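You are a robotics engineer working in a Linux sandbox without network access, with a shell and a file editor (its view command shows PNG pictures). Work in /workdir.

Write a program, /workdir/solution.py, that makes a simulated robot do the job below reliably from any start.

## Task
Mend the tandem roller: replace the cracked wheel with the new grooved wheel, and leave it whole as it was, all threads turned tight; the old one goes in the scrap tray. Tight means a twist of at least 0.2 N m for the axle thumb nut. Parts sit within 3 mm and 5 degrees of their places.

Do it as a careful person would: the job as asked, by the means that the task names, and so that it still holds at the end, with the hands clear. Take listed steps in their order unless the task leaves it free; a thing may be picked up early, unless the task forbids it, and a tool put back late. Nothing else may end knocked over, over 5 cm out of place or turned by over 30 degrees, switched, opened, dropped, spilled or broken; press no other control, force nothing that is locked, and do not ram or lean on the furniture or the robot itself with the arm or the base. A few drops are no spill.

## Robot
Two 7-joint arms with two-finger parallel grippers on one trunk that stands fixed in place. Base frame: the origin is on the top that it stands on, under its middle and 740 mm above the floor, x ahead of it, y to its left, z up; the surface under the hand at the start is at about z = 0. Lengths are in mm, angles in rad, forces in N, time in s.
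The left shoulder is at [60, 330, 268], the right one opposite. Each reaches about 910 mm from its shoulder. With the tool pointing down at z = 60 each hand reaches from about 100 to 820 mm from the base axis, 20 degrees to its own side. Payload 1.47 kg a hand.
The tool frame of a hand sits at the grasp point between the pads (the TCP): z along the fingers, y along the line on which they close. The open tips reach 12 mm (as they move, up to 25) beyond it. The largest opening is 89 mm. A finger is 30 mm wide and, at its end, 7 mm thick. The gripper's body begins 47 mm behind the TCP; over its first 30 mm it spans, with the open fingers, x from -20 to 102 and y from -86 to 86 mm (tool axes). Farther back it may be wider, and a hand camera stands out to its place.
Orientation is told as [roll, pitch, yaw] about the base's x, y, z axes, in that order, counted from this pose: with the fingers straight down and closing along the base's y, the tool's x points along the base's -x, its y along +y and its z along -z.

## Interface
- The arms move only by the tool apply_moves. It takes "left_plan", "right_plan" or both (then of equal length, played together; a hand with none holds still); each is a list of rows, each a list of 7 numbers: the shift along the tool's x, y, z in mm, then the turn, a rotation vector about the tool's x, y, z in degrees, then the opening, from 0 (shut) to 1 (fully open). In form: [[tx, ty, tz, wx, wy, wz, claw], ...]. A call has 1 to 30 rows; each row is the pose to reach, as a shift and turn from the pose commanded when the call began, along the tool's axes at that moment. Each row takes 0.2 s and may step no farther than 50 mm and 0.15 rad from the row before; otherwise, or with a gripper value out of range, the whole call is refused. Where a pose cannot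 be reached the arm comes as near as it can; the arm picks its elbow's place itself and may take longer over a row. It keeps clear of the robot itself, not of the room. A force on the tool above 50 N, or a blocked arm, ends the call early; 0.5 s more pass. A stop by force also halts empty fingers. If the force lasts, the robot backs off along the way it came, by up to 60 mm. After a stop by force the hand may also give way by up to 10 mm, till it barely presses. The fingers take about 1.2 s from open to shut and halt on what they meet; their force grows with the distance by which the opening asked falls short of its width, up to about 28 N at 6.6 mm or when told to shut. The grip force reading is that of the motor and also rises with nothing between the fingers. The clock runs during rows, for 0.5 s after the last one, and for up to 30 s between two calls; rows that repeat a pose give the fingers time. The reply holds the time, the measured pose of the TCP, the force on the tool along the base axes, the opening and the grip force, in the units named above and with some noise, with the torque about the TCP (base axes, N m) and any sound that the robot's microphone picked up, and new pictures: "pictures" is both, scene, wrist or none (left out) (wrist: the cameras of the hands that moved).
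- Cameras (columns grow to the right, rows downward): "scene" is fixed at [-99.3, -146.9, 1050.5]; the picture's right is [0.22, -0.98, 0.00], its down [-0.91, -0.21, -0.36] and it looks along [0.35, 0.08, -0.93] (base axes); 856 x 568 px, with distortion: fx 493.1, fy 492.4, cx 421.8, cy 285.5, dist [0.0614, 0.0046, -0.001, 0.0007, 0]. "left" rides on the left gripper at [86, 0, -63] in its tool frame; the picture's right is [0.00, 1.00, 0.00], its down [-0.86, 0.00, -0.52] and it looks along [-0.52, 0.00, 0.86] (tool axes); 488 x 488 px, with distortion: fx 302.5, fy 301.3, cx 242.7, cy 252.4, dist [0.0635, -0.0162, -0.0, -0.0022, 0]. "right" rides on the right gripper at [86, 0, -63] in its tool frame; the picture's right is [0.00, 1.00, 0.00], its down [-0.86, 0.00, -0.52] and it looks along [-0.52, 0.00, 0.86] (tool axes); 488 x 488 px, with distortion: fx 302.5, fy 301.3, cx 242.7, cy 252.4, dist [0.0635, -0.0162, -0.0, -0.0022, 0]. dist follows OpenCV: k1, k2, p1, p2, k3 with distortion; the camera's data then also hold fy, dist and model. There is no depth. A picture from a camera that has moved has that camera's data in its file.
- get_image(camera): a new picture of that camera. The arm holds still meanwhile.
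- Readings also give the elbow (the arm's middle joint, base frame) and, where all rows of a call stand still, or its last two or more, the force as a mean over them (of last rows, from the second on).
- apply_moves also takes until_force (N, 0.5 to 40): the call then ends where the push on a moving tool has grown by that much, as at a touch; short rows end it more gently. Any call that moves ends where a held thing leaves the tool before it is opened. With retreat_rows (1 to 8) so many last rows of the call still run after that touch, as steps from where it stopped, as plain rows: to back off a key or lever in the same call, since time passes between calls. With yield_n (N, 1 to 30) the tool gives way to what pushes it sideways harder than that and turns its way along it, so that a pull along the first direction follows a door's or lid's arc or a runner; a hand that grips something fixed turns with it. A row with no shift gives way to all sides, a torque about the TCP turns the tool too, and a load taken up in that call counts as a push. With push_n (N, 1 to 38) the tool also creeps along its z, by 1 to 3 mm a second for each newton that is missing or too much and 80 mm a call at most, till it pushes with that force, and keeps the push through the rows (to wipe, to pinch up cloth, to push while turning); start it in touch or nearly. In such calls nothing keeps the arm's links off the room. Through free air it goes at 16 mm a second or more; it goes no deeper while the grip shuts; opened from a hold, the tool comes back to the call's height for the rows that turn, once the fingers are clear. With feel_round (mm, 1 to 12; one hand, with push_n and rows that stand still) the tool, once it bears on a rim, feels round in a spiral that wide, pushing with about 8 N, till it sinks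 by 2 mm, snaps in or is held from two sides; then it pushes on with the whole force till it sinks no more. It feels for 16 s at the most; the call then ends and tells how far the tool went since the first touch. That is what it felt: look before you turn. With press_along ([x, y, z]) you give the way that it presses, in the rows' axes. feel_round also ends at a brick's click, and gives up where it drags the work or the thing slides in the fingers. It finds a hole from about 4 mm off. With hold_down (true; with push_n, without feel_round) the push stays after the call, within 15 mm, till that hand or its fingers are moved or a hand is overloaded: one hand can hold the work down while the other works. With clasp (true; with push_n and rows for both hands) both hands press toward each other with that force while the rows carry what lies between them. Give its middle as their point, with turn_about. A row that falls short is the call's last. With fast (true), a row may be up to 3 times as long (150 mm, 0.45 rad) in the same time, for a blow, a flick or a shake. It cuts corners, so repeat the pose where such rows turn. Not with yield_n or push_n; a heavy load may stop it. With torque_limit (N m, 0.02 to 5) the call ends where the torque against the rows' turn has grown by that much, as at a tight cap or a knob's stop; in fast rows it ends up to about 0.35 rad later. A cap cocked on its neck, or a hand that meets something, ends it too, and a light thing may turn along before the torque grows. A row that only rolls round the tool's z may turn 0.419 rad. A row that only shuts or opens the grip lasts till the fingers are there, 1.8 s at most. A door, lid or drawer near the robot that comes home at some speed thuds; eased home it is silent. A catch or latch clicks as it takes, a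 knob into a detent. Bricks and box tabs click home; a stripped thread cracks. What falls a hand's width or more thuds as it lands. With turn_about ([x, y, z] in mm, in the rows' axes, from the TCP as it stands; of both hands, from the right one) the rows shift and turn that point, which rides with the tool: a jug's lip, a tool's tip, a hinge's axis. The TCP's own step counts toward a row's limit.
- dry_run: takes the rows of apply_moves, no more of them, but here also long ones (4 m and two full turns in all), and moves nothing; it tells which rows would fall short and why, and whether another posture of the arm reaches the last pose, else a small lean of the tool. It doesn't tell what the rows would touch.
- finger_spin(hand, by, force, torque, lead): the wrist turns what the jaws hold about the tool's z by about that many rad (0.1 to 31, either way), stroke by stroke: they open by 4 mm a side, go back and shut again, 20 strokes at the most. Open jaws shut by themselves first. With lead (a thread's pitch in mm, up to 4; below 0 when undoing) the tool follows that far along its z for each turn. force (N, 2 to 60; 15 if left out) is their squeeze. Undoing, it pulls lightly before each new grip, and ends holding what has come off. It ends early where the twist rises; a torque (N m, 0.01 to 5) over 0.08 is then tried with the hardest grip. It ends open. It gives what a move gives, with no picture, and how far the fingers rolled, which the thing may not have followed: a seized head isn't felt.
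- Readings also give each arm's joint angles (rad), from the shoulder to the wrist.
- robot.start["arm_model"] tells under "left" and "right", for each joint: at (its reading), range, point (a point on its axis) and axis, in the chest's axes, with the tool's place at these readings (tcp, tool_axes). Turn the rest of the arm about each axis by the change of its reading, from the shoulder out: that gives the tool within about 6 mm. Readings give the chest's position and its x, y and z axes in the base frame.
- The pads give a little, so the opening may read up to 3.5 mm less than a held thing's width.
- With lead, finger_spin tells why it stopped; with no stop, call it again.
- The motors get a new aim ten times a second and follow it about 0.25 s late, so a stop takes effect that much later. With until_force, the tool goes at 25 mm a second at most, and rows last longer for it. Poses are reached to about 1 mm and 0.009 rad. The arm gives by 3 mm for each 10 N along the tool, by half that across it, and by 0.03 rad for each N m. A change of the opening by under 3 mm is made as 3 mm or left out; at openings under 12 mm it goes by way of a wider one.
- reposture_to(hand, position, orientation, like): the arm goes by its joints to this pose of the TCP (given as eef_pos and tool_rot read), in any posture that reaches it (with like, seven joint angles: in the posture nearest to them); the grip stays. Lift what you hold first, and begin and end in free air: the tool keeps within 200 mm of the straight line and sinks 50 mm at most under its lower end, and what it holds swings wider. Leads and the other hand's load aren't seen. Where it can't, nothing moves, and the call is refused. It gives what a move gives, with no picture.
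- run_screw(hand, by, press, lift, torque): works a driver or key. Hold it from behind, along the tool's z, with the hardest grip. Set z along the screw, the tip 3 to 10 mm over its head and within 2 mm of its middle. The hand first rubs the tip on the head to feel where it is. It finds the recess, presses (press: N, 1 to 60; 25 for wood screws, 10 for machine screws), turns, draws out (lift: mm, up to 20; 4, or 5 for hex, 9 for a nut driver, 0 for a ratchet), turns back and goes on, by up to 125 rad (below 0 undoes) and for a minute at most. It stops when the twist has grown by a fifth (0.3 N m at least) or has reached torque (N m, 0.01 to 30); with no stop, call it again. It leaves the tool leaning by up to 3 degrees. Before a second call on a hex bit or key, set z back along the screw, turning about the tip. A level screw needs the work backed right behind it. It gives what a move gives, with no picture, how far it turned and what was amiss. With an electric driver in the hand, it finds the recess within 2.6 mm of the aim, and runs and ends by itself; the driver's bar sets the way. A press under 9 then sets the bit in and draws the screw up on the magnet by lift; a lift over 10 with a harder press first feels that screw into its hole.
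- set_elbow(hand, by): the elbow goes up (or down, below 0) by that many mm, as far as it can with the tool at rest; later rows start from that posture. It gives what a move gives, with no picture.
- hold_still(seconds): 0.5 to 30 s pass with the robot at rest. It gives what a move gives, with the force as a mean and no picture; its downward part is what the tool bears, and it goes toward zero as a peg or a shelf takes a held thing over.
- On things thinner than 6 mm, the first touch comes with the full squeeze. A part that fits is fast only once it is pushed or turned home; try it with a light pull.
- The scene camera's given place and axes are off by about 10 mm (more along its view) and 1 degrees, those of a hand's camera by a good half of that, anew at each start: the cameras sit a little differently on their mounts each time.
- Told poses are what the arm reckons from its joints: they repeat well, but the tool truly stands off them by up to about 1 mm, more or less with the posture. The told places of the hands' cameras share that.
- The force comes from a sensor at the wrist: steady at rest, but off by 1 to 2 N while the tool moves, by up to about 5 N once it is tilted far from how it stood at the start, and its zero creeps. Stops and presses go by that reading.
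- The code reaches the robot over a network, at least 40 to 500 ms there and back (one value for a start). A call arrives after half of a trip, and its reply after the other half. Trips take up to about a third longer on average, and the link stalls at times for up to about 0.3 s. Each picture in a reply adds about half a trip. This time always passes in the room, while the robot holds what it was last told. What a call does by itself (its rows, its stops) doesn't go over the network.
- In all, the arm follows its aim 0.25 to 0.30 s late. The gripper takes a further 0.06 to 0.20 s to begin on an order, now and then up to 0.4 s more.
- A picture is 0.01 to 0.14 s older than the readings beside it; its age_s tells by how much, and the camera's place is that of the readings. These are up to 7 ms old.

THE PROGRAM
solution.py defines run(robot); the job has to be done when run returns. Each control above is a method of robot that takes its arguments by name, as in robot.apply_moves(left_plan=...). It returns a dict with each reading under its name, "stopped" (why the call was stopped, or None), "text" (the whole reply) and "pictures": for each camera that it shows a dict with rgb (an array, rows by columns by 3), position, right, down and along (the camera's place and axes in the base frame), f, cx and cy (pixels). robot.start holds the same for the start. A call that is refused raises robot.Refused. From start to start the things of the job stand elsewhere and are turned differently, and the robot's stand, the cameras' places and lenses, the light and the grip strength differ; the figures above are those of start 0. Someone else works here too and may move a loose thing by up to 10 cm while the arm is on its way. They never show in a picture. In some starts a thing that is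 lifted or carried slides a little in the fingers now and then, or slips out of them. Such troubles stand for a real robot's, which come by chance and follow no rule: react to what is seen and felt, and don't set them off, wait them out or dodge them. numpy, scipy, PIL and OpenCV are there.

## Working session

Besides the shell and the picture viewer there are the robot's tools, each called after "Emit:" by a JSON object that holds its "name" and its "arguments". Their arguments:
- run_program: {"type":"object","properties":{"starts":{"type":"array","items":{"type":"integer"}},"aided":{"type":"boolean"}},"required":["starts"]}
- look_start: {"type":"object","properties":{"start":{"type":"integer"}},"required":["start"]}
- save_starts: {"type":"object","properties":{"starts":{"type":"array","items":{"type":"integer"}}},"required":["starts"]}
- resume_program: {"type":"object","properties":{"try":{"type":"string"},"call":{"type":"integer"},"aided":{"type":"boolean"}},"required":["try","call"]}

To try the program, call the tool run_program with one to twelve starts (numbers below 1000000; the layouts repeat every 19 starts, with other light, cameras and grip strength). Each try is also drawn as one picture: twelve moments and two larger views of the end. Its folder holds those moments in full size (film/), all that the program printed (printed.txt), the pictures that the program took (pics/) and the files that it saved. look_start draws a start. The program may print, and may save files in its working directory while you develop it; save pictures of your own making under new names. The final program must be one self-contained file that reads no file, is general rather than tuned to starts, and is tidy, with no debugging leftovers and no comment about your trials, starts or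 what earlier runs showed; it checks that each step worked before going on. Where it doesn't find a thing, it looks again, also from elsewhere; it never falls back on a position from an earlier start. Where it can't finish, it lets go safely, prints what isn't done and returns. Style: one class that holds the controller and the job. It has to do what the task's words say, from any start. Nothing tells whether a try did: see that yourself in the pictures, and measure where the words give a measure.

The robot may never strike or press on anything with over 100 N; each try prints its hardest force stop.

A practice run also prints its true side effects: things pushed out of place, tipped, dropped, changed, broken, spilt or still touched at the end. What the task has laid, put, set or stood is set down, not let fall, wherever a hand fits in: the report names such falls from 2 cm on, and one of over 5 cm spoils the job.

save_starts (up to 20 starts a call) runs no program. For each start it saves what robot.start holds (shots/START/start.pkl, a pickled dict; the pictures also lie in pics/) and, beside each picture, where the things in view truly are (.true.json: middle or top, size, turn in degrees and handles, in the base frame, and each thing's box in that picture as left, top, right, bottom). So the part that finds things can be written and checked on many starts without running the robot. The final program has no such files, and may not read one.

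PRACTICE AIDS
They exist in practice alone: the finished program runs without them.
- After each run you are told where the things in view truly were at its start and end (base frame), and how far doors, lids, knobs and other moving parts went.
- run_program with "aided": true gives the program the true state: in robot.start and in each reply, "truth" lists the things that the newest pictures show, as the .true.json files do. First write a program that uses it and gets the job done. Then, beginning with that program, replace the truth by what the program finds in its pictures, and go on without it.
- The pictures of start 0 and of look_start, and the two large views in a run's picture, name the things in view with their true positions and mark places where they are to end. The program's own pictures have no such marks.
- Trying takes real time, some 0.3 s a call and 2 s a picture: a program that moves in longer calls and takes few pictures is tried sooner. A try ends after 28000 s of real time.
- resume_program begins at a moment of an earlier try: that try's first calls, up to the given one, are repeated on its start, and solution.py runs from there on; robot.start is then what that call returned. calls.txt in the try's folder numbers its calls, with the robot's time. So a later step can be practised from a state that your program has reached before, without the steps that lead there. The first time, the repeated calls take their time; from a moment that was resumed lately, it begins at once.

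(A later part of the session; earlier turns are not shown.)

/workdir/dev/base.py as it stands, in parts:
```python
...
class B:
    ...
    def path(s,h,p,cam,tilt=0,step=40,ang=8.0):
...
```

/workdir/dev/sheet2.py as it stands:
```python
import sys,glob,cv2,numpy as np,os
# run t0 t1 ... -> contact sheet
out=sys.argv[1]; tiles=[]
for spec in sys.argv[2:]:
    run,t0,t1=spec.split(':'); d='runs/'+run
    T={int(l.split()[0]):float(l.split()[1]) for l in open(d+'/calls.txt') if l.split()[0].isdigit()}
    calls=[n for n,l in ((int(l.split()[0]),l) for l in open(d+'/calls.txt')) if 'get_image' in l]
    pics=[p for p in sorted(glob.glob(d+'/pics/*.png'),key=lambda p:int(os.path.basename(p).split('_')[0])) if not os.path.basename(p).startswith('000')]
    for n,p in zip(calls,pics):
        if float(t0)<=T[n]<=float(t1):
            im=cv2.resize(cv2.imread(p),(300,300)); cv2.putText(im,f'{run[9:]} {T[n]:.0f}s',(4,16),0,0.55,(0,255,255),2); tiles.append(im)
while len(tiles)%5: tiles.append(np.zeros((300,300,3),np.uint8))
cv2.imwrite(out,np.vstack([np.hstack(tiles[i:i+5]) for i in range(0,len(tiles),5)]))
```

View /workdir/v/s1.png

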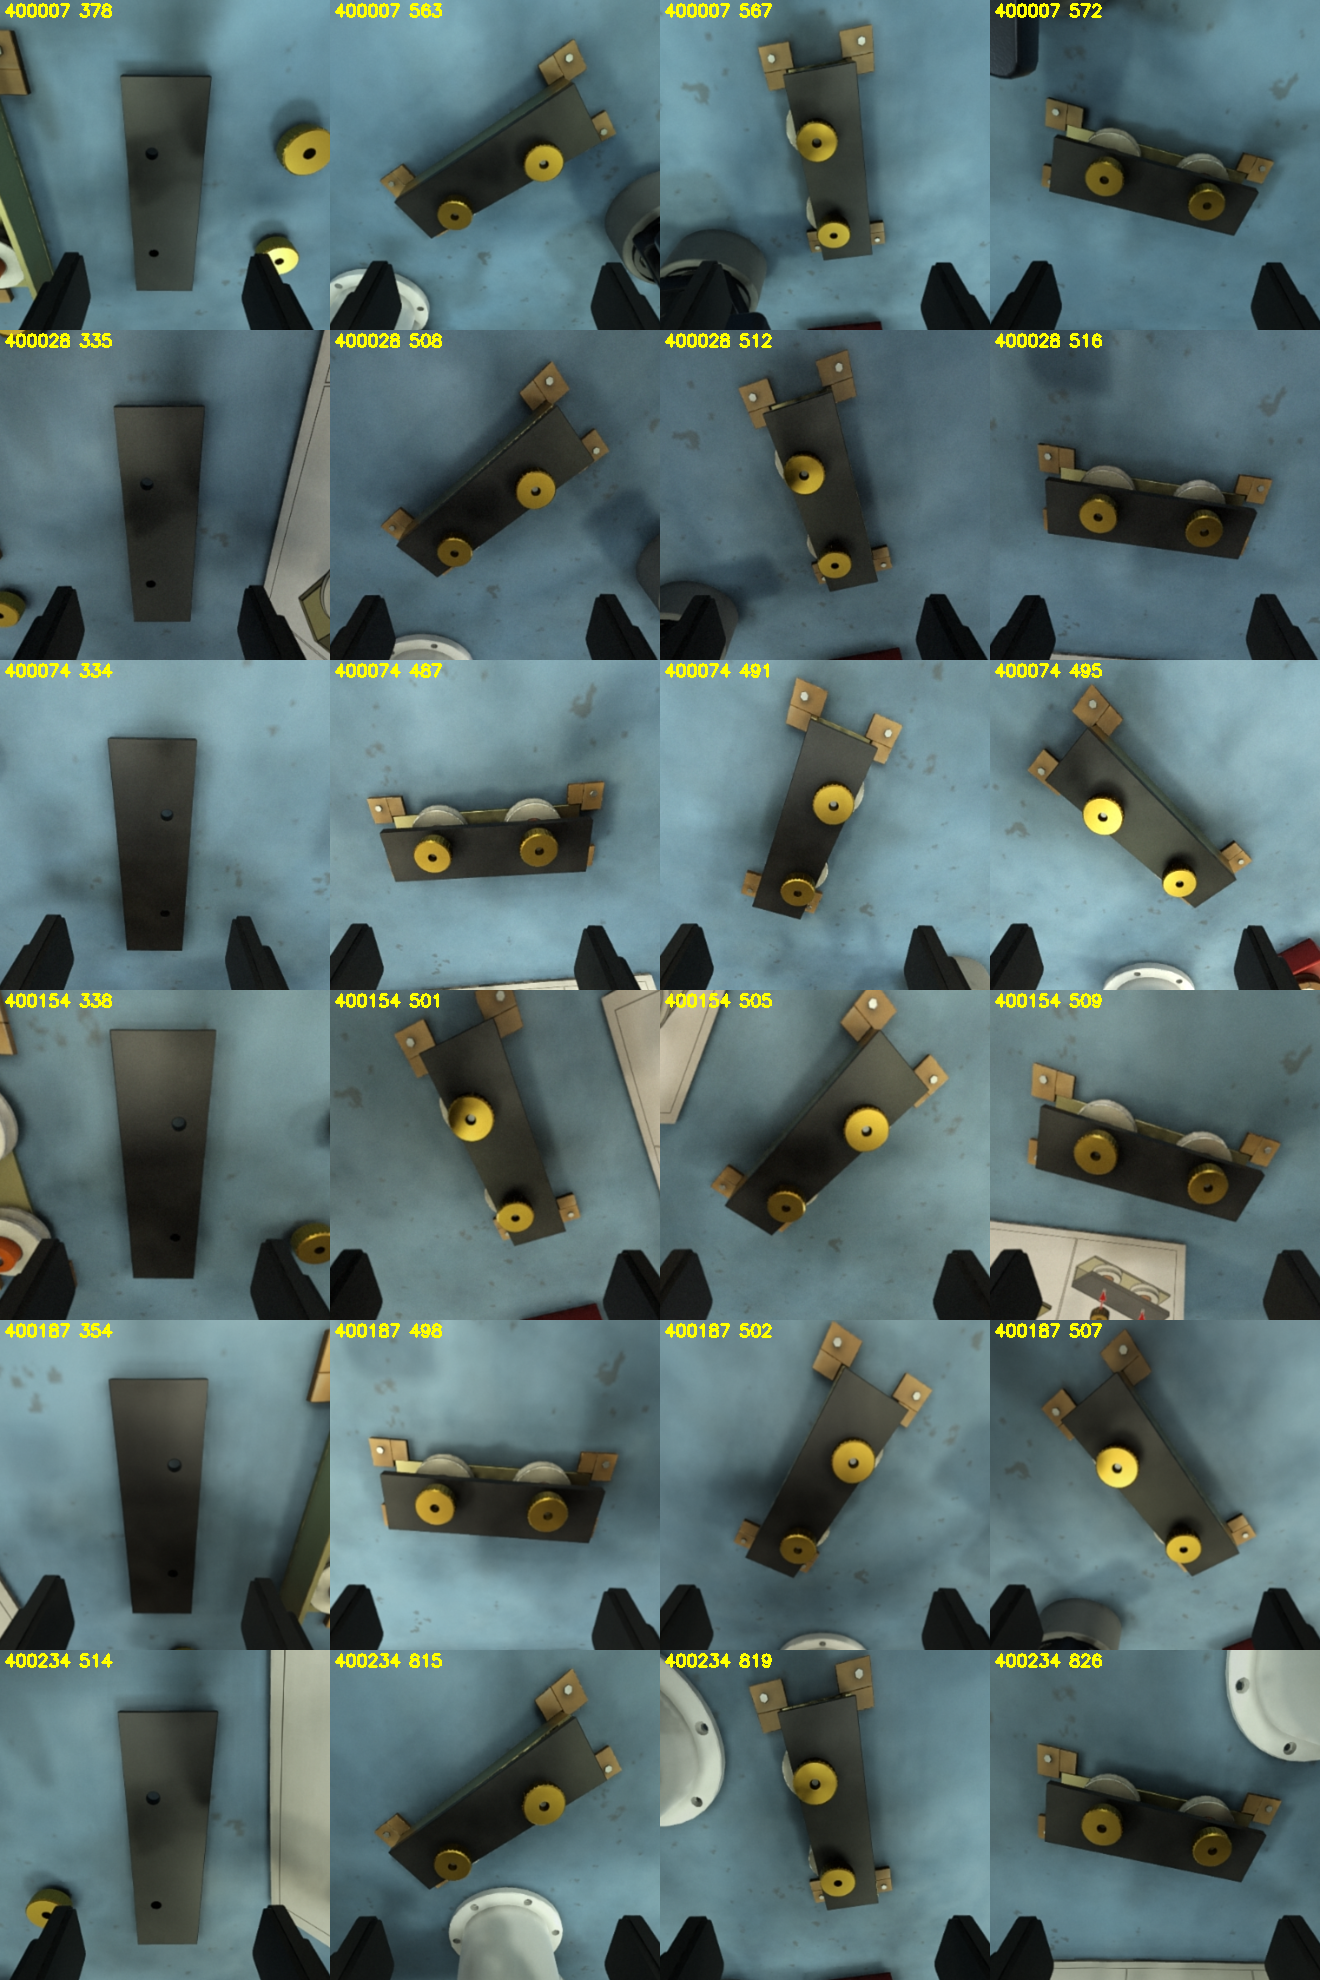

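```bash
cd /workdir && python3 - <<'EOF'
import glob,os,cv2,numpy as np
rows=[]
for k in (-10,-9,-8):
    row=[]
    for s in (400007,400028,400074,400154,400187,400234):
        d=f'runs/051_start{s}'
        p=sorted(glob.glob(d+'/pics/*.png'),key=lambda p:int(os.path.basename(p).split('_')[0]))[k]
        im=cv2.resize(cv2.imread(p),(280,280)); cv2.putText(im,f'{s} {os.path.basename(p)[:3]}',(4,16),0,0.55,(0,255,255),2); row.append(im)
    rows.append(np.hstack(row))
cv2.imwrite('v/s1.png',np.vstack(rows))
EOF
```

```text
(no output)
```

View /workdir/v/s1.png

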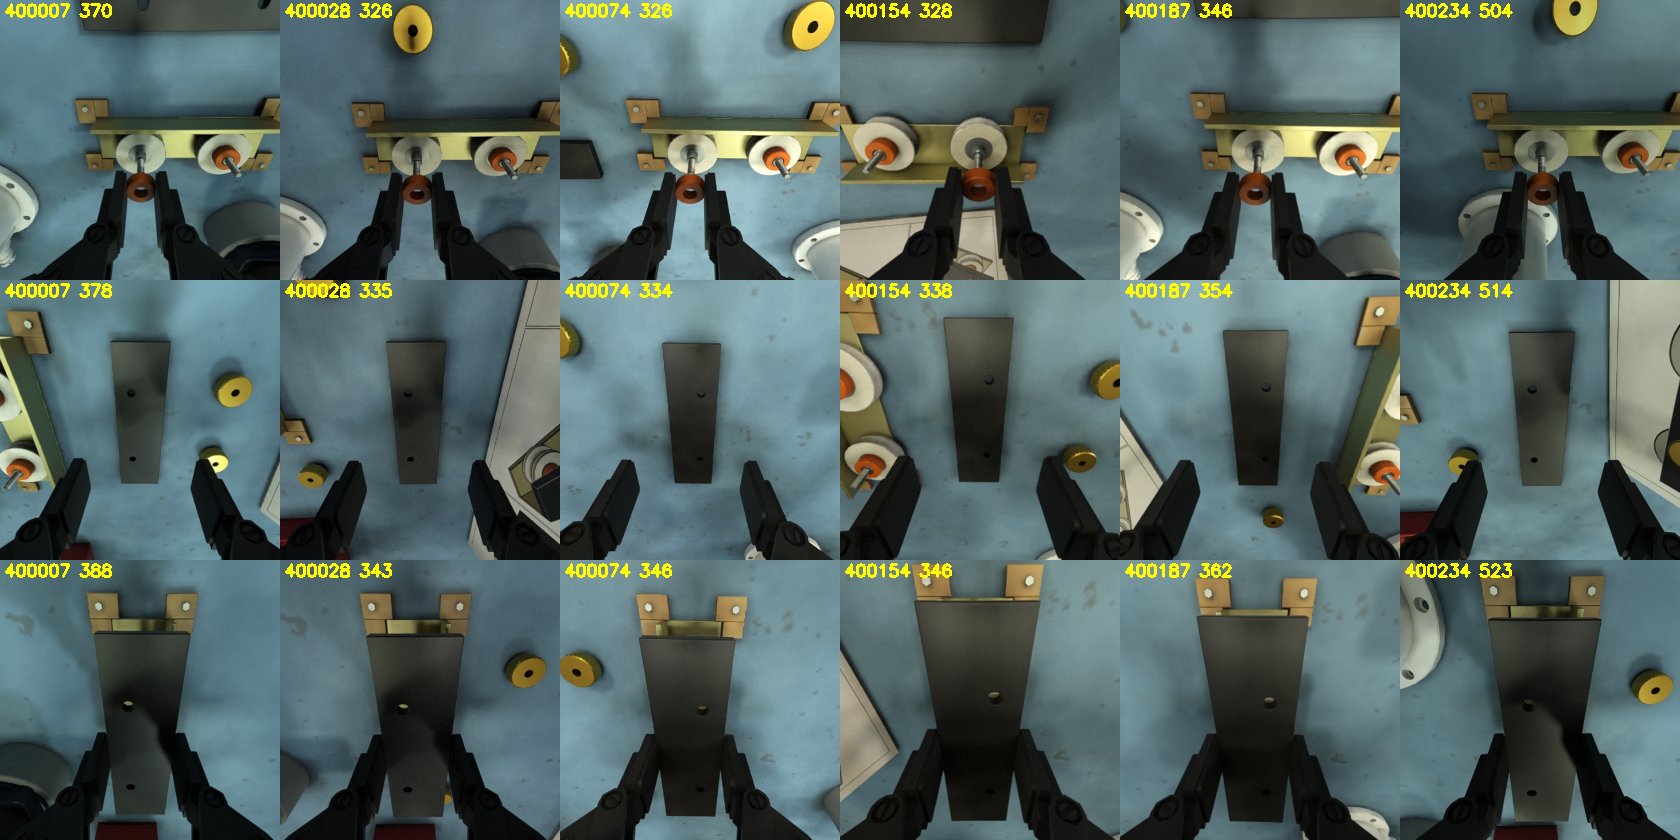

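Emit:
{"name": "run_program", "arguments": {"starts": [499989,500011,500031,500053,500074,500096,500116,500118,500142,500158,500185,500206]}}

```text
start 499989: the program ran to its end; ended at 692 s after 459 calls; force stops 0; side effects: none; picture: runs/052_start499989/film.png
truly, at the start (base frame, mm): grooved wheel middle [622.0, 153.0, 7.0], turned 89.0 degrees; spacer collar middle [589.0, 65.0, 25.0], turned -180.0 degrees; grooved wheel middle [511.0, 65.0, 13.0], turned 180.0 degrees; spacer collar middle [511.0, 65.0, 25.0], turned 180.0 degrees; carriage cover middle [550.0, 57.0, 34.0], turned -180.0 degrees; axle thumb nut middle [589.0, 65.0, 45.0], turned -180.0 degrees; axle thumb nut middle [511.0, 65.0, 45.0], turned -180.0 degrees; cracked wheel middle [589.0, 65.0, 13.0], turned 180.0 degrees; leaflet middle [595.0, -148.0, 133.0], turned 178.0 degrees; tandem roller carriage middle [550.0, 57.0, 24.0], turned 180.0 degrees; scrap tray middle [250.0, 80.0, 15.0], turned 180.0 degrees
truly, at the end (base frame, mm): grooved wheel middle [590.0, 65.0, 13.0], turned 30.0 degrees; spacer collar middle [589.0, 65.0, 25.0], turned 120.0 degrees; grooved wheel middle [512.0, 65.0, 13.0], turned -180.0 degrees; spacer collar middle [512.0, 65.0, 25.0], turned -180.0 degrees; carriage cover middle [551.0, 56.0, 33.0], turned 180.0 degrees; axle thumb nut middle [590.0, 65.0, 45.0], turned -158.0 degrees; axle thumb nut middle [512.0, 65.0, 45.0], turned -114.0 degrees; cracked wheel middle [250.0, 77.0, 11.0], turned 0.0 degrees; scrap tray top [250.0, 80.0, 4.0], turned 180.0 degrees; short offcut middle [304.0, -555.0, 422.0], turned -2.0 degrees; short offcut middle [316.0, -620.0, 422.0], turned -1.0 degrees; short offcut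 middle [303.0, -685.0, 422.0], turned 3.0 degrees
The roller is mended, and the cracked wheel lies in the scrap tray.

start 500011: the program ran to its end; ended at 880 s after 550 calls; force stops 0; side effects: none; picture: runs/052_start500011/film.png
truly, at the start (base frame, mm): grooved wheel middle [609.0, -55.0, 7.0], turned 27.0 degrees; grooved wheel middle [511.0, 65.0, 13.0], turned 180.0 degrees; carriage cover middle [550.0, 57.0, 34.0], turned 180.0 degrees; axle thumb nut middle [589.0, 65.0, 45.0], turned 180.0 degrees; axle thumb nut middle [511.0, 65.0, 45.0], turned 180.0 degrees; cracked wheel middle [589.0, 65.0, 13.0], turned 180.0 degrees; scrap tray top [250.0, 80.0, 4.0], turned 180.0 degrees; tandem roller carriage middle [550.0, 57.0, 24.0], turned 180.0 degrees; scrap tray middle [250.0, 80.0, 15.0], turned 180.0 degrees; leaflet middle [674.0, -222.0, 133.0], turned -175.0 degrees
truly, at the end (base frame, mm): grooved wheel middle [589.0, 65.0, 13.0], turned -58.0 degrees; grooved wheel middle [510.0, 65.0, 13.0], turned 179.0 degrees; carriage cover middle [549.0, 56.0, 33.0], turned 180.0 degrees; axle thumb nut middle [589.0, 65.0, 45.0], turned -162.0 degrees; axle thumb nut middle [511.0, 65.0, 45.0], turned 128.0 degrees; cracked wheel middle [263.0, 65.0, 11.0], turned -54.0 degrees; scrap tray top [250.0, 80.0, 4.0], turned 180.0 degrees; short offcut middle [304.0, -555.0, 422.0], turned -2.0 degrees
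The roller is mended, and the cracked wheel lies in the scrap tray.

start 500031: the program ran to its end; ended at 794 s after 518 calls; force stops 0; side effects: none; picture: runs/052_start500031/film.png
truly, at the start (base frame, mm): grooved wheel middle [767.0, 147.0, 7.0], turned -7.0 degrees; grooved wheel middle [511.0, 65.0, 13.0], turned 180.0 degrees; carriage cover middle [550.0, 57.0, 34.0], turned 180.0 degrees; axle thumb nut middle [589.0, 65.0, 45.0], turned 180.0 degrees; axle thumb nut middle [511.0, 65.0, 45.0], turned 180.0 degrees; cracked wheel middle [589.0, 65.0, 13.0], turned 180.0 degrees; scrap tray top [250.0, 80.0, 4.0], turned 180.0 degrees; leaflet middle [555.0, -172.0, 133.0], turned -173.0 degrees; tandem roller carriage middle [550.0, 57.0, 24.0], turned 180.0 degrees; scrap tray middle [250.0, 80.0, 15.0], turned 180.0 degrees
truly, at the end (base frame, mm): grooved wheel middle [589.0, 65.0, 13.0], turned -35.0 degrees; grooved wheel middle [511.0, 65.0, 13.0], turned 179.0 degrees; carriage cover middle [549.0, 58.0, 33.0], turned 180.0 degrees; axle thumb nut middle [589.0, 65.0, 45.0], turned -155.0 degrees; axle thumb nut middle [511.0, 65.0, 45.0], turned -43.0 degrees; cracked wheel middle [251.0, 77.0, 11.0], turned 0.0 degrees; scrap tray top [250.0, 80.0, 4.0], turned 180.0 degrees; short offcut middle [304.0, -555.0, 422.0], turned -2.0 degrees
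The roller is mended, and the cracked wheel lies in the scrap tray.

start 500053: the program ran to its end; ended at 852 s after 477 calls; force stops 0; side effects: none; picture: runs/052_start500053/film.png
truly, at the start (base frame, mm): grooved wheel middle [703.0, 144.0, 7.0], turned 60.0 degrees; grooved wheel middle [511.0, 65.0, 13.0], turned 180.0 degrees; carriage cover middle [550.0, 57.0, 34.0], turned 180.0 degrees; axle thumb nut middle [589.0, 65.0, 45.0], turned 180.0 degrees; axle thumb nut middle [511.0, 65.0, 45.0], turned 180.0 degrees; cracked wheel middle [589.0, 65.0, 13.0], turned 180.0 degrees; leaflet middle [648.0, -177.0, 133.0], turned 164.0 degrees; tandem roller carriage middle [550.0, 57.0, 24.0], turned 180.0 degrees; scrap tray middle [250.0, 80.0, 15.0], turned 180.0 degrees
truly, at the end (base frame, mm): grooved wheel middle [588.0, 65.0, 13.0], turned -15.0 degrees; grooved wheel middle [511.0, 65.0, 13.0], turned -180.0 degrees; carriage cover middle [549.0, 57.0, 33.0], turned -180.0 degrees; axle thumb nut middle [589.0, 65.0, 45.0], turned -156.0 degrees; axle thumb nut middle [511.0, 65.0, 45.0], turned -45.0 degrees; cracked wheel middle [248.0, 80.0, 11.0], turned -4.0 degrees; scrap tray top [250.0, 80.0, 4.0], turned 180.0 degrees; short offcut middle [304.0, -555.0, 422.0], turned -2.0 degrees
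The roller is mended, and the cracked wheel lies in the scrap tray.

start 500074: the program ran to its end; ended at 829 s after 519 calls; force stops 0; side effects: none; picture: runs/052_start500074/film.png
truly, at the start (base frame, mm): grooved wheel middle [729.0, -6.0, 7.0], turned -125.0 degrees; grooved wheel middle [511.0, 65.0, 13.0], turned 180.0 degrees; carriage cover middle [550.0, 57.0, 34.0], turned -180.0 degrees; axle thumb nut middle [589.0, 65.0, 45.0], turned -180.0 degrees; axle thumb nut middle [511.0, 65.0, 45.0], turned -180.0 degrees; cracked wheel middle [589.0, 65.0, 13.0], turned 180.0 degrees; scrap tray top [250.0, 80.0, 4.0], turned 180.0 degrees; scrap tray middle [250.0, 80.0, 15.0], turned 180.0 degrees; tandem roller carriage middle [550.0, 57.0, 24.0], turned 180.0 degrees; leaflet middle [660.0, -200.0, 133.0], turned 167.0 degrees
truly, at the end (base frame, mm): grooved wheel middle [590.0, 65.0, 13.0], turned 161.0 degrees; grooved wheel middle [511.0, 65.0, 13.0], turned 180.0 degrees; carriage cover middle [550.0, 57.0, 33.0], turned 179.0 degrees; axle thumb nut middle [589.0, 65.0, 45.0], turned -80.0 degrees; axle thumb nut middle [511.0, 65.0, 45.0], turned -42.0 degrees; cracked wheel middle [250.0, 81.0, 11.0], turned 0.0 degrees; scrap tray top [250.0, 80.0, 4.0], turned 180.0 degrees; short offcut middle [304.0, -555.0, 422.0], turned -2.0 degrees
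The roller is mended, and the cracked wheel lies in the scrap tray.

start 500096: the program ran to its end; ended at 682 s after 460 calls; force stops 0; side effects: none; picture: runs/052_start500096/film.png
truly, at the start (base frame, mm): grooved wheel middle [429.0, 26.0, 7.0], turned 86.0 degrees; grooved wheel middle [589.0, -65.0, 13.0], turned 0.0 degrees; carriage cover middle [550.0, -57.0, 34.0], turned 0.0 degrees; axle thumb nut middle [511.0, -65.0, 45.0], turned 0.0 degrees; axle thumb nut middle [589.0, -65.0, 45.0], turned 0.0 degrees; cracked wheel middle [511.0, -65.0, 13.0], turned 0.0 degrees; scrap tray top [850.0, -80.0, 4.0], turned 0.0 degrees; leaflet middle [610.0, 181.0, 133.0], turned -4.0 degrees; tandem roller carriage middle [550.0, -57.0, 24.0], turned 0.0 degrees
truly, at the end (base frame, mm): grooved wheel middle [512.0, -65.0, 13.0], turned 13.0 degrees; grooved wheel middle [589.0, -65.0, 13.0], turned 0.0 degrees; carriage cover middle [550.0, -57.0, 33.0], turned 0.0 degrees; axle thumb nut middle [511.0, -65.0, 45.0], turned 71.0 degrees; axle thumb nut middle [589.0, -65.0, 45.0], turned 31.0 degrees; cracked wheel middle [851.0, -81.0, 11.0], turned -176.0 degrees; scrap tray top [849.0, -80.0, 4.0], turned 0.0 degrees; short offcut middle [796.0, 555.0, 422.0], turned 178.0 degrees; short offcut middle [784.0, 620.0, 422.0], turned 179.0 degrees
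The roller is mended, and the cracked wheel lies in the scrap tray.

start 500116: the program ran to its end; ended at 778 s after 449 calls; force stops 0; side effects: none; picture: runs/052_start500116/film.png
truly, at the start (base frame, mm): grooved wheel middle [659.0, -30.0, 7.0], turned 15.0 degrees; spacer collar middle [589.0, 65.0, 25.0], turned 180.0 degrees; grooved wheel middle [511.0, 65.0, 13.0], turned 180.0 degrees; spacer collar middle [511.0, 65.0, 25.0], turned 180.0 degrees; carriage cover middle [550.0, 57.0, 34.0], turned 180.0 degrees; axle thumb nut middle [589.0, 65.0, 45.0], turned 180.0 degrees; axle thumb nut middle [511.0, 65.0, 45.0], turned 180.0 degrees; cracked wheel middle [589.0, 65.0, 13.0], turned 180.0 degrees; scrap tray top [250.0, 80.0, 4.0], turned 180.0 degrees; scrap tray middle [250.0, 80.0, 15.0], turned 180.0 degrees; tandem roller carriage middle [550.0, 57.0, 24.0], turned 180.0 degrees; leaflet middle [686.0, -231.0, 133.0], turned -180.0 degrees; short offcut middle [304.0, -555.0, 422.0], turned -2.0 degrees
truly, at the end (base frame, mm): grooved wheel middle [589.0, 65.0, 13.0], turned -44.0 degrees; spacer collar middle [589.0, 65.0, 25.0], turned 46.0 degrees; grooved wheel middle [511.0, 65.0, 13.0], turned -179.0 degrees; spacer collar middle [511.0, 65.0, 25.0], turned -179.0 degrees; carriage cover middle [550.0, 56.0, 33.0], turned 179.0 degrees; axle thumb nut middle [589.0, 65.0, 45.0], turned -156.0 degrees; axle thumb nut middle [511.0, 65.0, 45.0], turned -42.0 degrees; cracked wheel middle [250.0, 78.0, 11.0], turned 0.0 degrees; scrap tray top [250.0, 80.0, 4.0], turned 180.0 degrees; short offcut middle [304.0, -555.0, 422.0], turned -2.0 degrees; short offcut middle [316.0, -620.0, 422.0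], turned -1.0 degrees; short offcut middle [303.0, -685.0, 422.0], turned 3.0 degrees
The roller is mended, and the cracked wheel lies in the scrap tray.

start 500118: the program ran to its end; ended at 702 s after 483 calls; force stops 0; side effects: none; picture: runs/052_start500118/film.png
truly, at the start (base frame, mm): grooved wheel middle [317.0, 239.0, 7.0], turned 117.0 degrees; grooved wheel middle [135.0, 61.0, 13.0], turned -90.0 degrees; carriage cover middle [143.0, 100.0, 34.0], turned -90.0 degrees; axle thumb nut middle [135.0, 139.0, 45.0], turned -90.0 degrees; axle thumb nut middle [135.0, 61.0, 45.0], turned -90.0 degrees; cracked wheel middle [135.0, 139.0, 13.0], turned -90.0 degrees; leaflet middle [494.0, 183.0, 133.0], turned -85.0 degrees; short offcut middle [755.0, -146.0, 422.0], turned 88.0 degrees; spline coil middle [850.0, 515.0, 434.0], turned 85.0 degrees
truly, at the end (base frame, mm): grooved wheel middle [135.0, 139.0, 13.0], turned -175.0 degrees; grooved wheel middle [135.0, 61.0, 13.0], turned -90.0 degrees; carriage cover middle [143.0, 100.0, 33.0], turned -90.0 degrees; axle thumb nut middle [135.0, 139.0, 45.0], turned 19.0 degrees; axle thumb nut middle [135.0, 61.0, 45.0], turned -81.0 degrees; cracked wheel middle [120.0, -190.0, 11.0], turned -90.0 degrees; scrap tray top [120.0, -200.0, 4.0], turned -90.0 degrees; spline coil middle [850.0, 515.0, 484.0], turned 73.0 degrees; spline coil middle [850.0, 515.0, 434.0], turned 85.0 degrees
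The roller is mended, and the cracked wheel lies in the scrap tray.

start 500142: the program ran to its end; ended at 975 s after 707 calls; force stops 0; side effects: none; picture: runs/052_start500142/film.png
truly, at the start (base frame, mm): grooved wheel middle [296.0, 436.0, 7.0], turned 127.0 degrees; grooved wheel middle [185.0, 211.0, 13.0], turned -90.0 degrees; carriage cover middle [193.0, 250.0, 34.0], turned -90.0 degrees; axle thumb nut middle [185.0, 289.0, 45.0], turned -90.0 degrees; axle thumb nut middle [185.0, 211.0, 45.0], turned -90.0 degrees; cracked wheel middle [185.0, 289.0, 13.0], turned -90.0 degrees; scrap tray top [170.0, -50.0, 4.0], turned -90.0 degrees; leaflet middle [523.0, 240.0, 133.0], turned -97.0 degrees; scrap tray middle [170.0, -50.0, 15.0], turned -90.0 degrees; tandem roller carriage middle [193.0, 250.0, 24.0], turned -90.0 degrees; short offcut middle [805.0, 4.0, 422.0], turned 88.0 degrees
truly, at the end (base frame, mm): grooved wheel middle [185.0, 289.0, 13.0], turned 77.0 degrees; grooved wheel middle [185.0, 211.0, 13.0], turned -90.0 degrees; carriage cover middle [192.0, 250.0, 33.0], turned -90.0 degrees; axle thumb nut middle [185.0, 289.0, 45.0], turned -132.0 degrees; axle thumb nut middle [185.0, 211.0, 45.0], turned 165.0 degrees; cracked wheel middle [169.0, -50.0, 11.0], turned -90.0 degrees; scrap tray top [170.0, -50.0, 4.0], turned -90.0 degrees; leaflet middle [523.0, 240.0, 133.0], turned -97.0 degrees
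The roller is mended, and the cracked wheel lies in the scrap tray.

start 500158: the program ran to its end; ended at 892 s after 479 calls; force stops 0; side effects: none; picture: runs/052_start500158/film.png
truly, at the start (base frame, mm): grooved wheel middle [269.0, 237.0, 7.0], turned 64.0 degrees; grooved wheel middle [185.0, 61.0, 13.0], turned -90.0 degrees; carriage cover middle [193.0, 100.0, 34.0], turned -90.0 degrees; axle thumb nut middle [185.0, 139.0, 45.0], turned -90.0 degrees; axle thumb nut middle [185.0, 61.0, 45.0], turned -90.0 degrees; cracked wheel middle [185.0, 139.0, 13.0], turned -90.0 degrees; scrap tray top [170.0, -200.0, 4.0], turned -90.0 degrees; leaflet middle [517.0, 10.0, 133.0], turned -89.0 degrees; tandem roller carriage middle [193.0, 100.0, 24.0], turned -90.0 degrees
truly, at the end (base frame, mm): grooved wheel middle [186.0, 139.0, 13.0], turned 58.0 degrees; grooved wheel middle [185.0, 61.0, 13.0], turned -90.0 degrees; carriage cover middle [193.0, 100.0, 33.0], turned -90.0 degrees; axle thumb nut middle [185.0, 139.0, 45.0], turned -63.0 degrees; axle thumb nut middle [185.0, 61.0, 45.0], turned -115.0 degrees; cracked wheel middle [170.0, -201.0, 11.0], turned -90.0 degrees; scrap tray top [170.0, -200.0, 4.0], turned -90.0 degrees
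The roller is mended, and the cracked wheel lies in the scrap tray.

start 500185: the program ran to its end; ended at 723 s after 470 calls; force stops 0; side effects: none; picture: runs/052_start500185/film.png
truly, at the start (base frame, mm): grooved wheel middle [323.0, 131.0, 7.0], turned -101.0 degrees; grooved wheel middle [235.0, -189.0, 13.0], turned -90.0 degrees; carriage cover middle [243.0, -150.0, 34.0], turned -90.0 degrees; axle thumb nut middle [235.0, -111.0, 45.0], turned -90.0 degrees; axle thumb nut middle [235.0, -189.0, 45.0], turned -90.0 degrees; cracked wheel middle [235.0, -111.0, 13.0], turned -90.0 degrees; leaflet middle [561.0, -165.0, 133.0], turned -87.0 degrees; scrap tray middle [220.0, -450.0, 15.0], turned -90.0 degrees; tandem roller carriage middle [243.0, -150.0, 24.0], turned -90.0 degrees
truly, at the end (base frame, mm): grooved wheel middle [235.0, -111.0, 13.0], turned -72.0 degrees; grooved wheel middle [235.0, -190.0, 13.0], turned -91.0 degrees; carriage cover middle [242.0, -150.0, 33.0], turned -91.0 degrees; axle thumb nut middle [235.0, -111.0, 45.0], turned -83.0 degrees; axle thumb nut middle [235.0, -189.0, 45.0], turned -51.0 degrees; cracked wheel middle [220.0, -462.0, 11.0], turned -90.0 degrees; scrap tray top [220.0, -450.0, 4.0], turned -90.0 degrees
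The roller is mended, and the cracked wheel lies in the scrap tray.

start 500206: the program ran to its end; ended at 854 s after 533 calls; force stops 0; side effects: none; picture: runs/052_start500206/film.png
truly, at the start (base frame, mm): grooved wheel middle [143.0, -9.0, 7.0], turned 161.0 degrees; grooved wheel middle [489.0, -65.0, 13.0], turned 0.0 degrees; carriage cover middle [450.0, -57.0, 34.0], turned 0.0 degrees; axle thumb nut middle [411.0, -65.0, 45.0], turned 0.0 degrees; axle thumb nut middle [489.0, -65.0, 45.0], turned 0.0 degrees; cracked wheel middle [411.0, -65.0, 13.0], turned 0.0 degrees; scrap tray top [750.0, -80.0, 4.0], turned 0.0 degrees; leaflet middle [585.0, 208.0, 133.0], turned 19.0 degrees; tandem roller carriage middle [450.0, -57.0, 24.0], turned 0.0 degrees
truly, at the end (base frame, mm): grooved wheel middle [411.0, -65.0, 13.0], turned 71.0 degrees; grooved wheel middle [489.0, -65.0, 13.0], turned 0.0 degrees; carriage cover middle [450.0, -57.0, 33.0], turned 0.0 degrees; axle thumb nut middle [411.0, -65.0, 45.0], turned 69.0 degrees; axle thumb nut middle [489.0, -65.0, 45.0], turned 56.0 degrees; cracked wheel middle [738.0, -80.0, 11.0], turned 179.0 degrees; scrap tray top [750.0, -80.0, 4.0], turned 0.0 degrees; short offcut middle [696.0, 555.0, 422.0], turned 178.0 degrees; short offcut middle [684.0, 620.0, 422.0], turned 179.0 degrees; short offcut middle [696.0, 685.0, 422.0], turned -177.0 degrees
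The roller is mended, and the cracked wheel lies in the scrap tray.
```

```bash
cd /workdir && cmp solution.py /tmp/final_051.py && cmp solution.py runs/052_start500206/solution.py && echo same; grep -n hold_still runs/052_*/calls.txt; for d in runs/052_*; do echo "${d#runs/052_start} n=$(grep -c get_image $d/calls.txt): $(grep get_image $d/calls.txt | awk 'NR>20{printf "%d ", $2}')"; done
```

```text
same
runs/052_start500011/calls.txt:181:181 293.5 s hold_still
runs/052_start500011/calls.txt:326:326 511.0 s hold_still
runs/052_start500074/calls.txt:135:135 194.8 s hold_still
runs/052_start500206/calls.txt:203:203 324.9 s hold_still
runs/052_start500206/calls.txt:312:312 482.4 s hold_still
runs/052_start500206/calls.txt:343:343 529.0 s hold_still
499989 n=41: 89 186 285 307 312 335 354 368 373 383 396 407 424 443 453 464 560 571 678 683 687 
500011 n=54: 97 202 298 303 308 313 318 323 363 368 373 415 420 424 431 456 461 492 515 520 525 533 547 565 582 598 611 622 633 754 765 866 870 875 
500031 n=49: 92 192 302 326 331 359 378 392 398 400 421 433 446 465 469 474 478 483 488 509 524 534 544 555 661 674 780 784 789 
500053 n=42: 115 231 351 376 382 408 431 448 455 458 472 489 508 521 538 552 565 688 706 835 841 847 
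500074 n=49: 99 200 205 210 251 256 261 270 378 402 408 433 452 467 472 474 496 511 525 541 553 565 579 594 705 717 814 819 824 
500096 n=41: 83 189 287 309 311 335 353 366 370 384 397 408 420 429 439 450 554 564 669 673 678 
500116 n=41: 108 221 326 352 358 383 404 420 425 440 455 467 481 496 507 520 629 642 762 768 773 
500118 n=47: 87 187 277 297 300 321 335 349 354 365 378 392 403 413 425 436 535 550 554 558 562 566 571 590 687 692 696 
500142 n=49: 381 404 406 431 446 457 472 474 477 479 481 485 487 491 493 500 537 551 567 579 595 608 622 632 803 820 954 961 968 
500158 n=42: 126 246 369 404 408 438 458 475 481 486 502 523 540 556 569 582 596 730 744 871 878 886 
500185 n=42: 101 215 320 341 344 364 381 394 403 405 416 427 441 452 466 477 487 595 611 707 712 718 
500206 n=52: 95 205 315 331 336 341 352 377 380 406 424 439 445 447 460 473 490 495 500 533 538 543 565 577 591 605 619 721 736 839 844 849 
```

```bash
cd /workdir && sed -i 's/(300,300)/(220,220)/; s/len(tiles)%5/len(tiles)%7/; s/np.zeros((300,300,3)/np.zeros((220,220,3)/; s/i:i+5/i:i+7/; s/len(tiles),5)/len(tiles),7)/' dev/sheet2.py && python3 dev/sheet2.py v/s1.png 052_start500011:200:432 052_start500011:490:535 052_start500074:95:272 && python3 dev/sheet2.py v/s2.png 052_start500206:310:355 052_start500206:470:580 052_start500031:444:511 052_start500118:533:592; for r in 500031:440:466 500118:530:552; do IFS=: read s a b <<< $r; awk -v a=$a -v b=$b '$2>=a && $2<=b{printf "%s %s;", $2, $4}' runs/052_start$s/calls.txt; echo; done
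```

```text
441.0 apply_moves;442.3 apply_moves;442.5 dry_run;442.6 dry_run;446.3 apply_moves;446.5 get_image;448.0 apply_moves;449.6 apply_moves;450.7 apply_moves;451.8 apply_moves;452.9 apply_moves;454.0 apply_moves;455.7 apply_moves;457.0 apply_moves;460.9 apply_moves;461.1 dry_run;461.2 dry_run;464.9 apply_moves;465.1 get_image;465.4 dry_run;465.6 dry_run;
530.9 apply_moves;532.1 apply_moves;533.3 apply_moves;533.4 dry_run;533.4 dry_run;535.6 apply_moves;535.7 get_image;537.0 apply_moves;538.0 apply_moves;540.0 apply_moves;541.6 apply_moves;542.8 apply_moves;546.5 apply_moves;546.6 dry_run;546.7 dry_run;550.3 apply_moves;550.3 get_image;550.5 dry_run;550.6 dry_run;
```

View /workdir/v/s1.png

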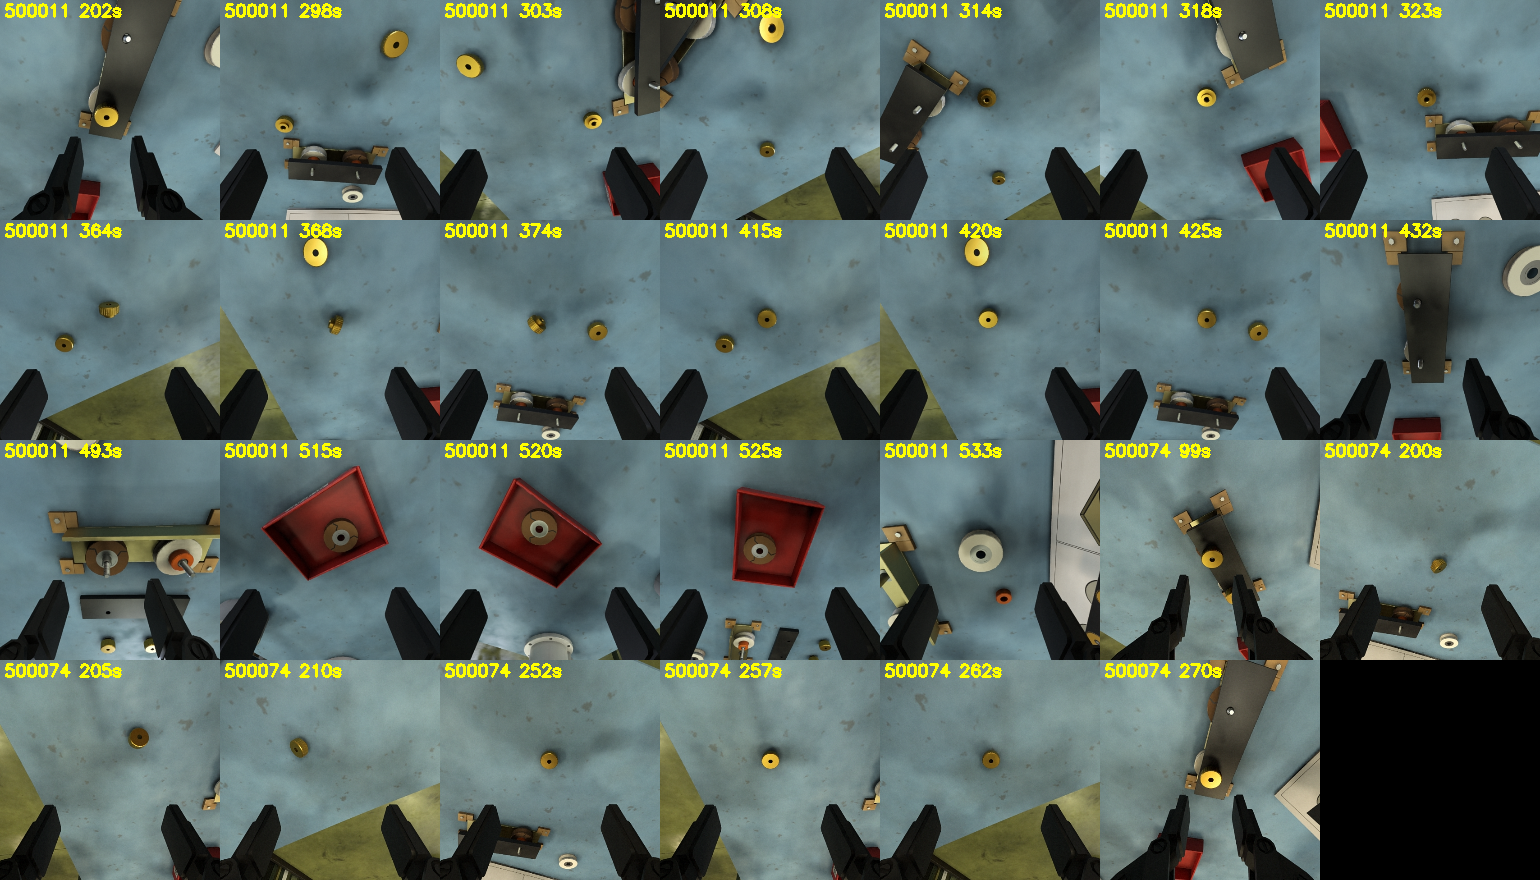

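View /workdir/v/s2.png

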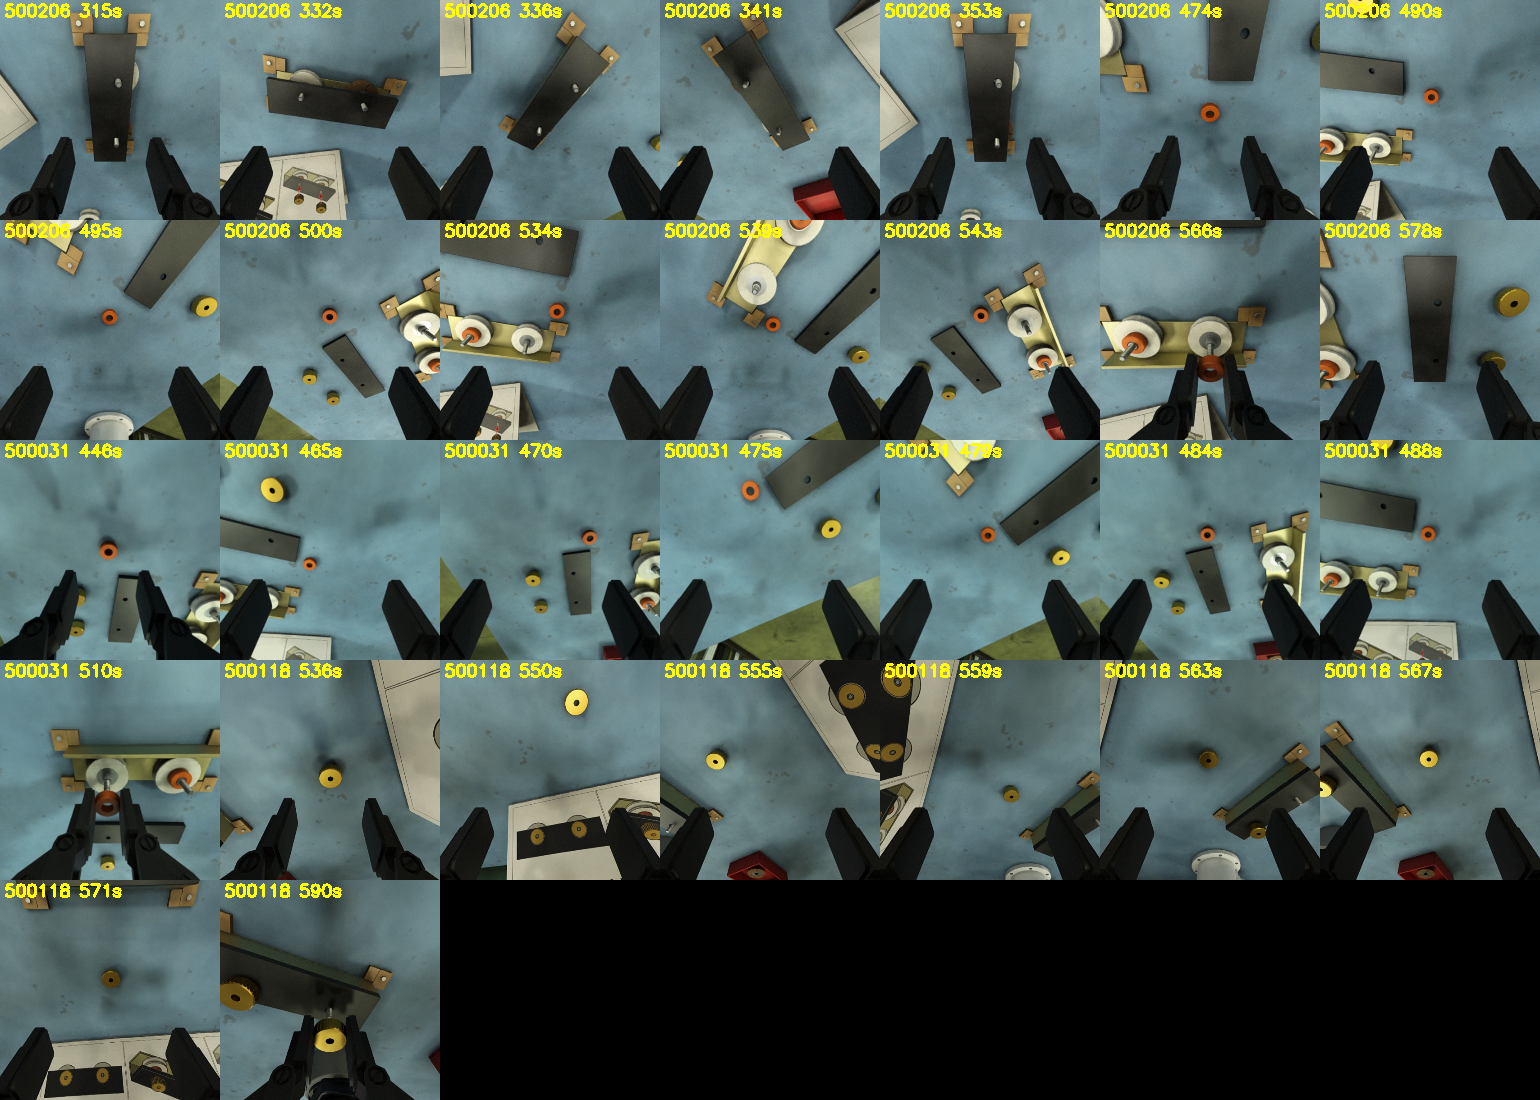

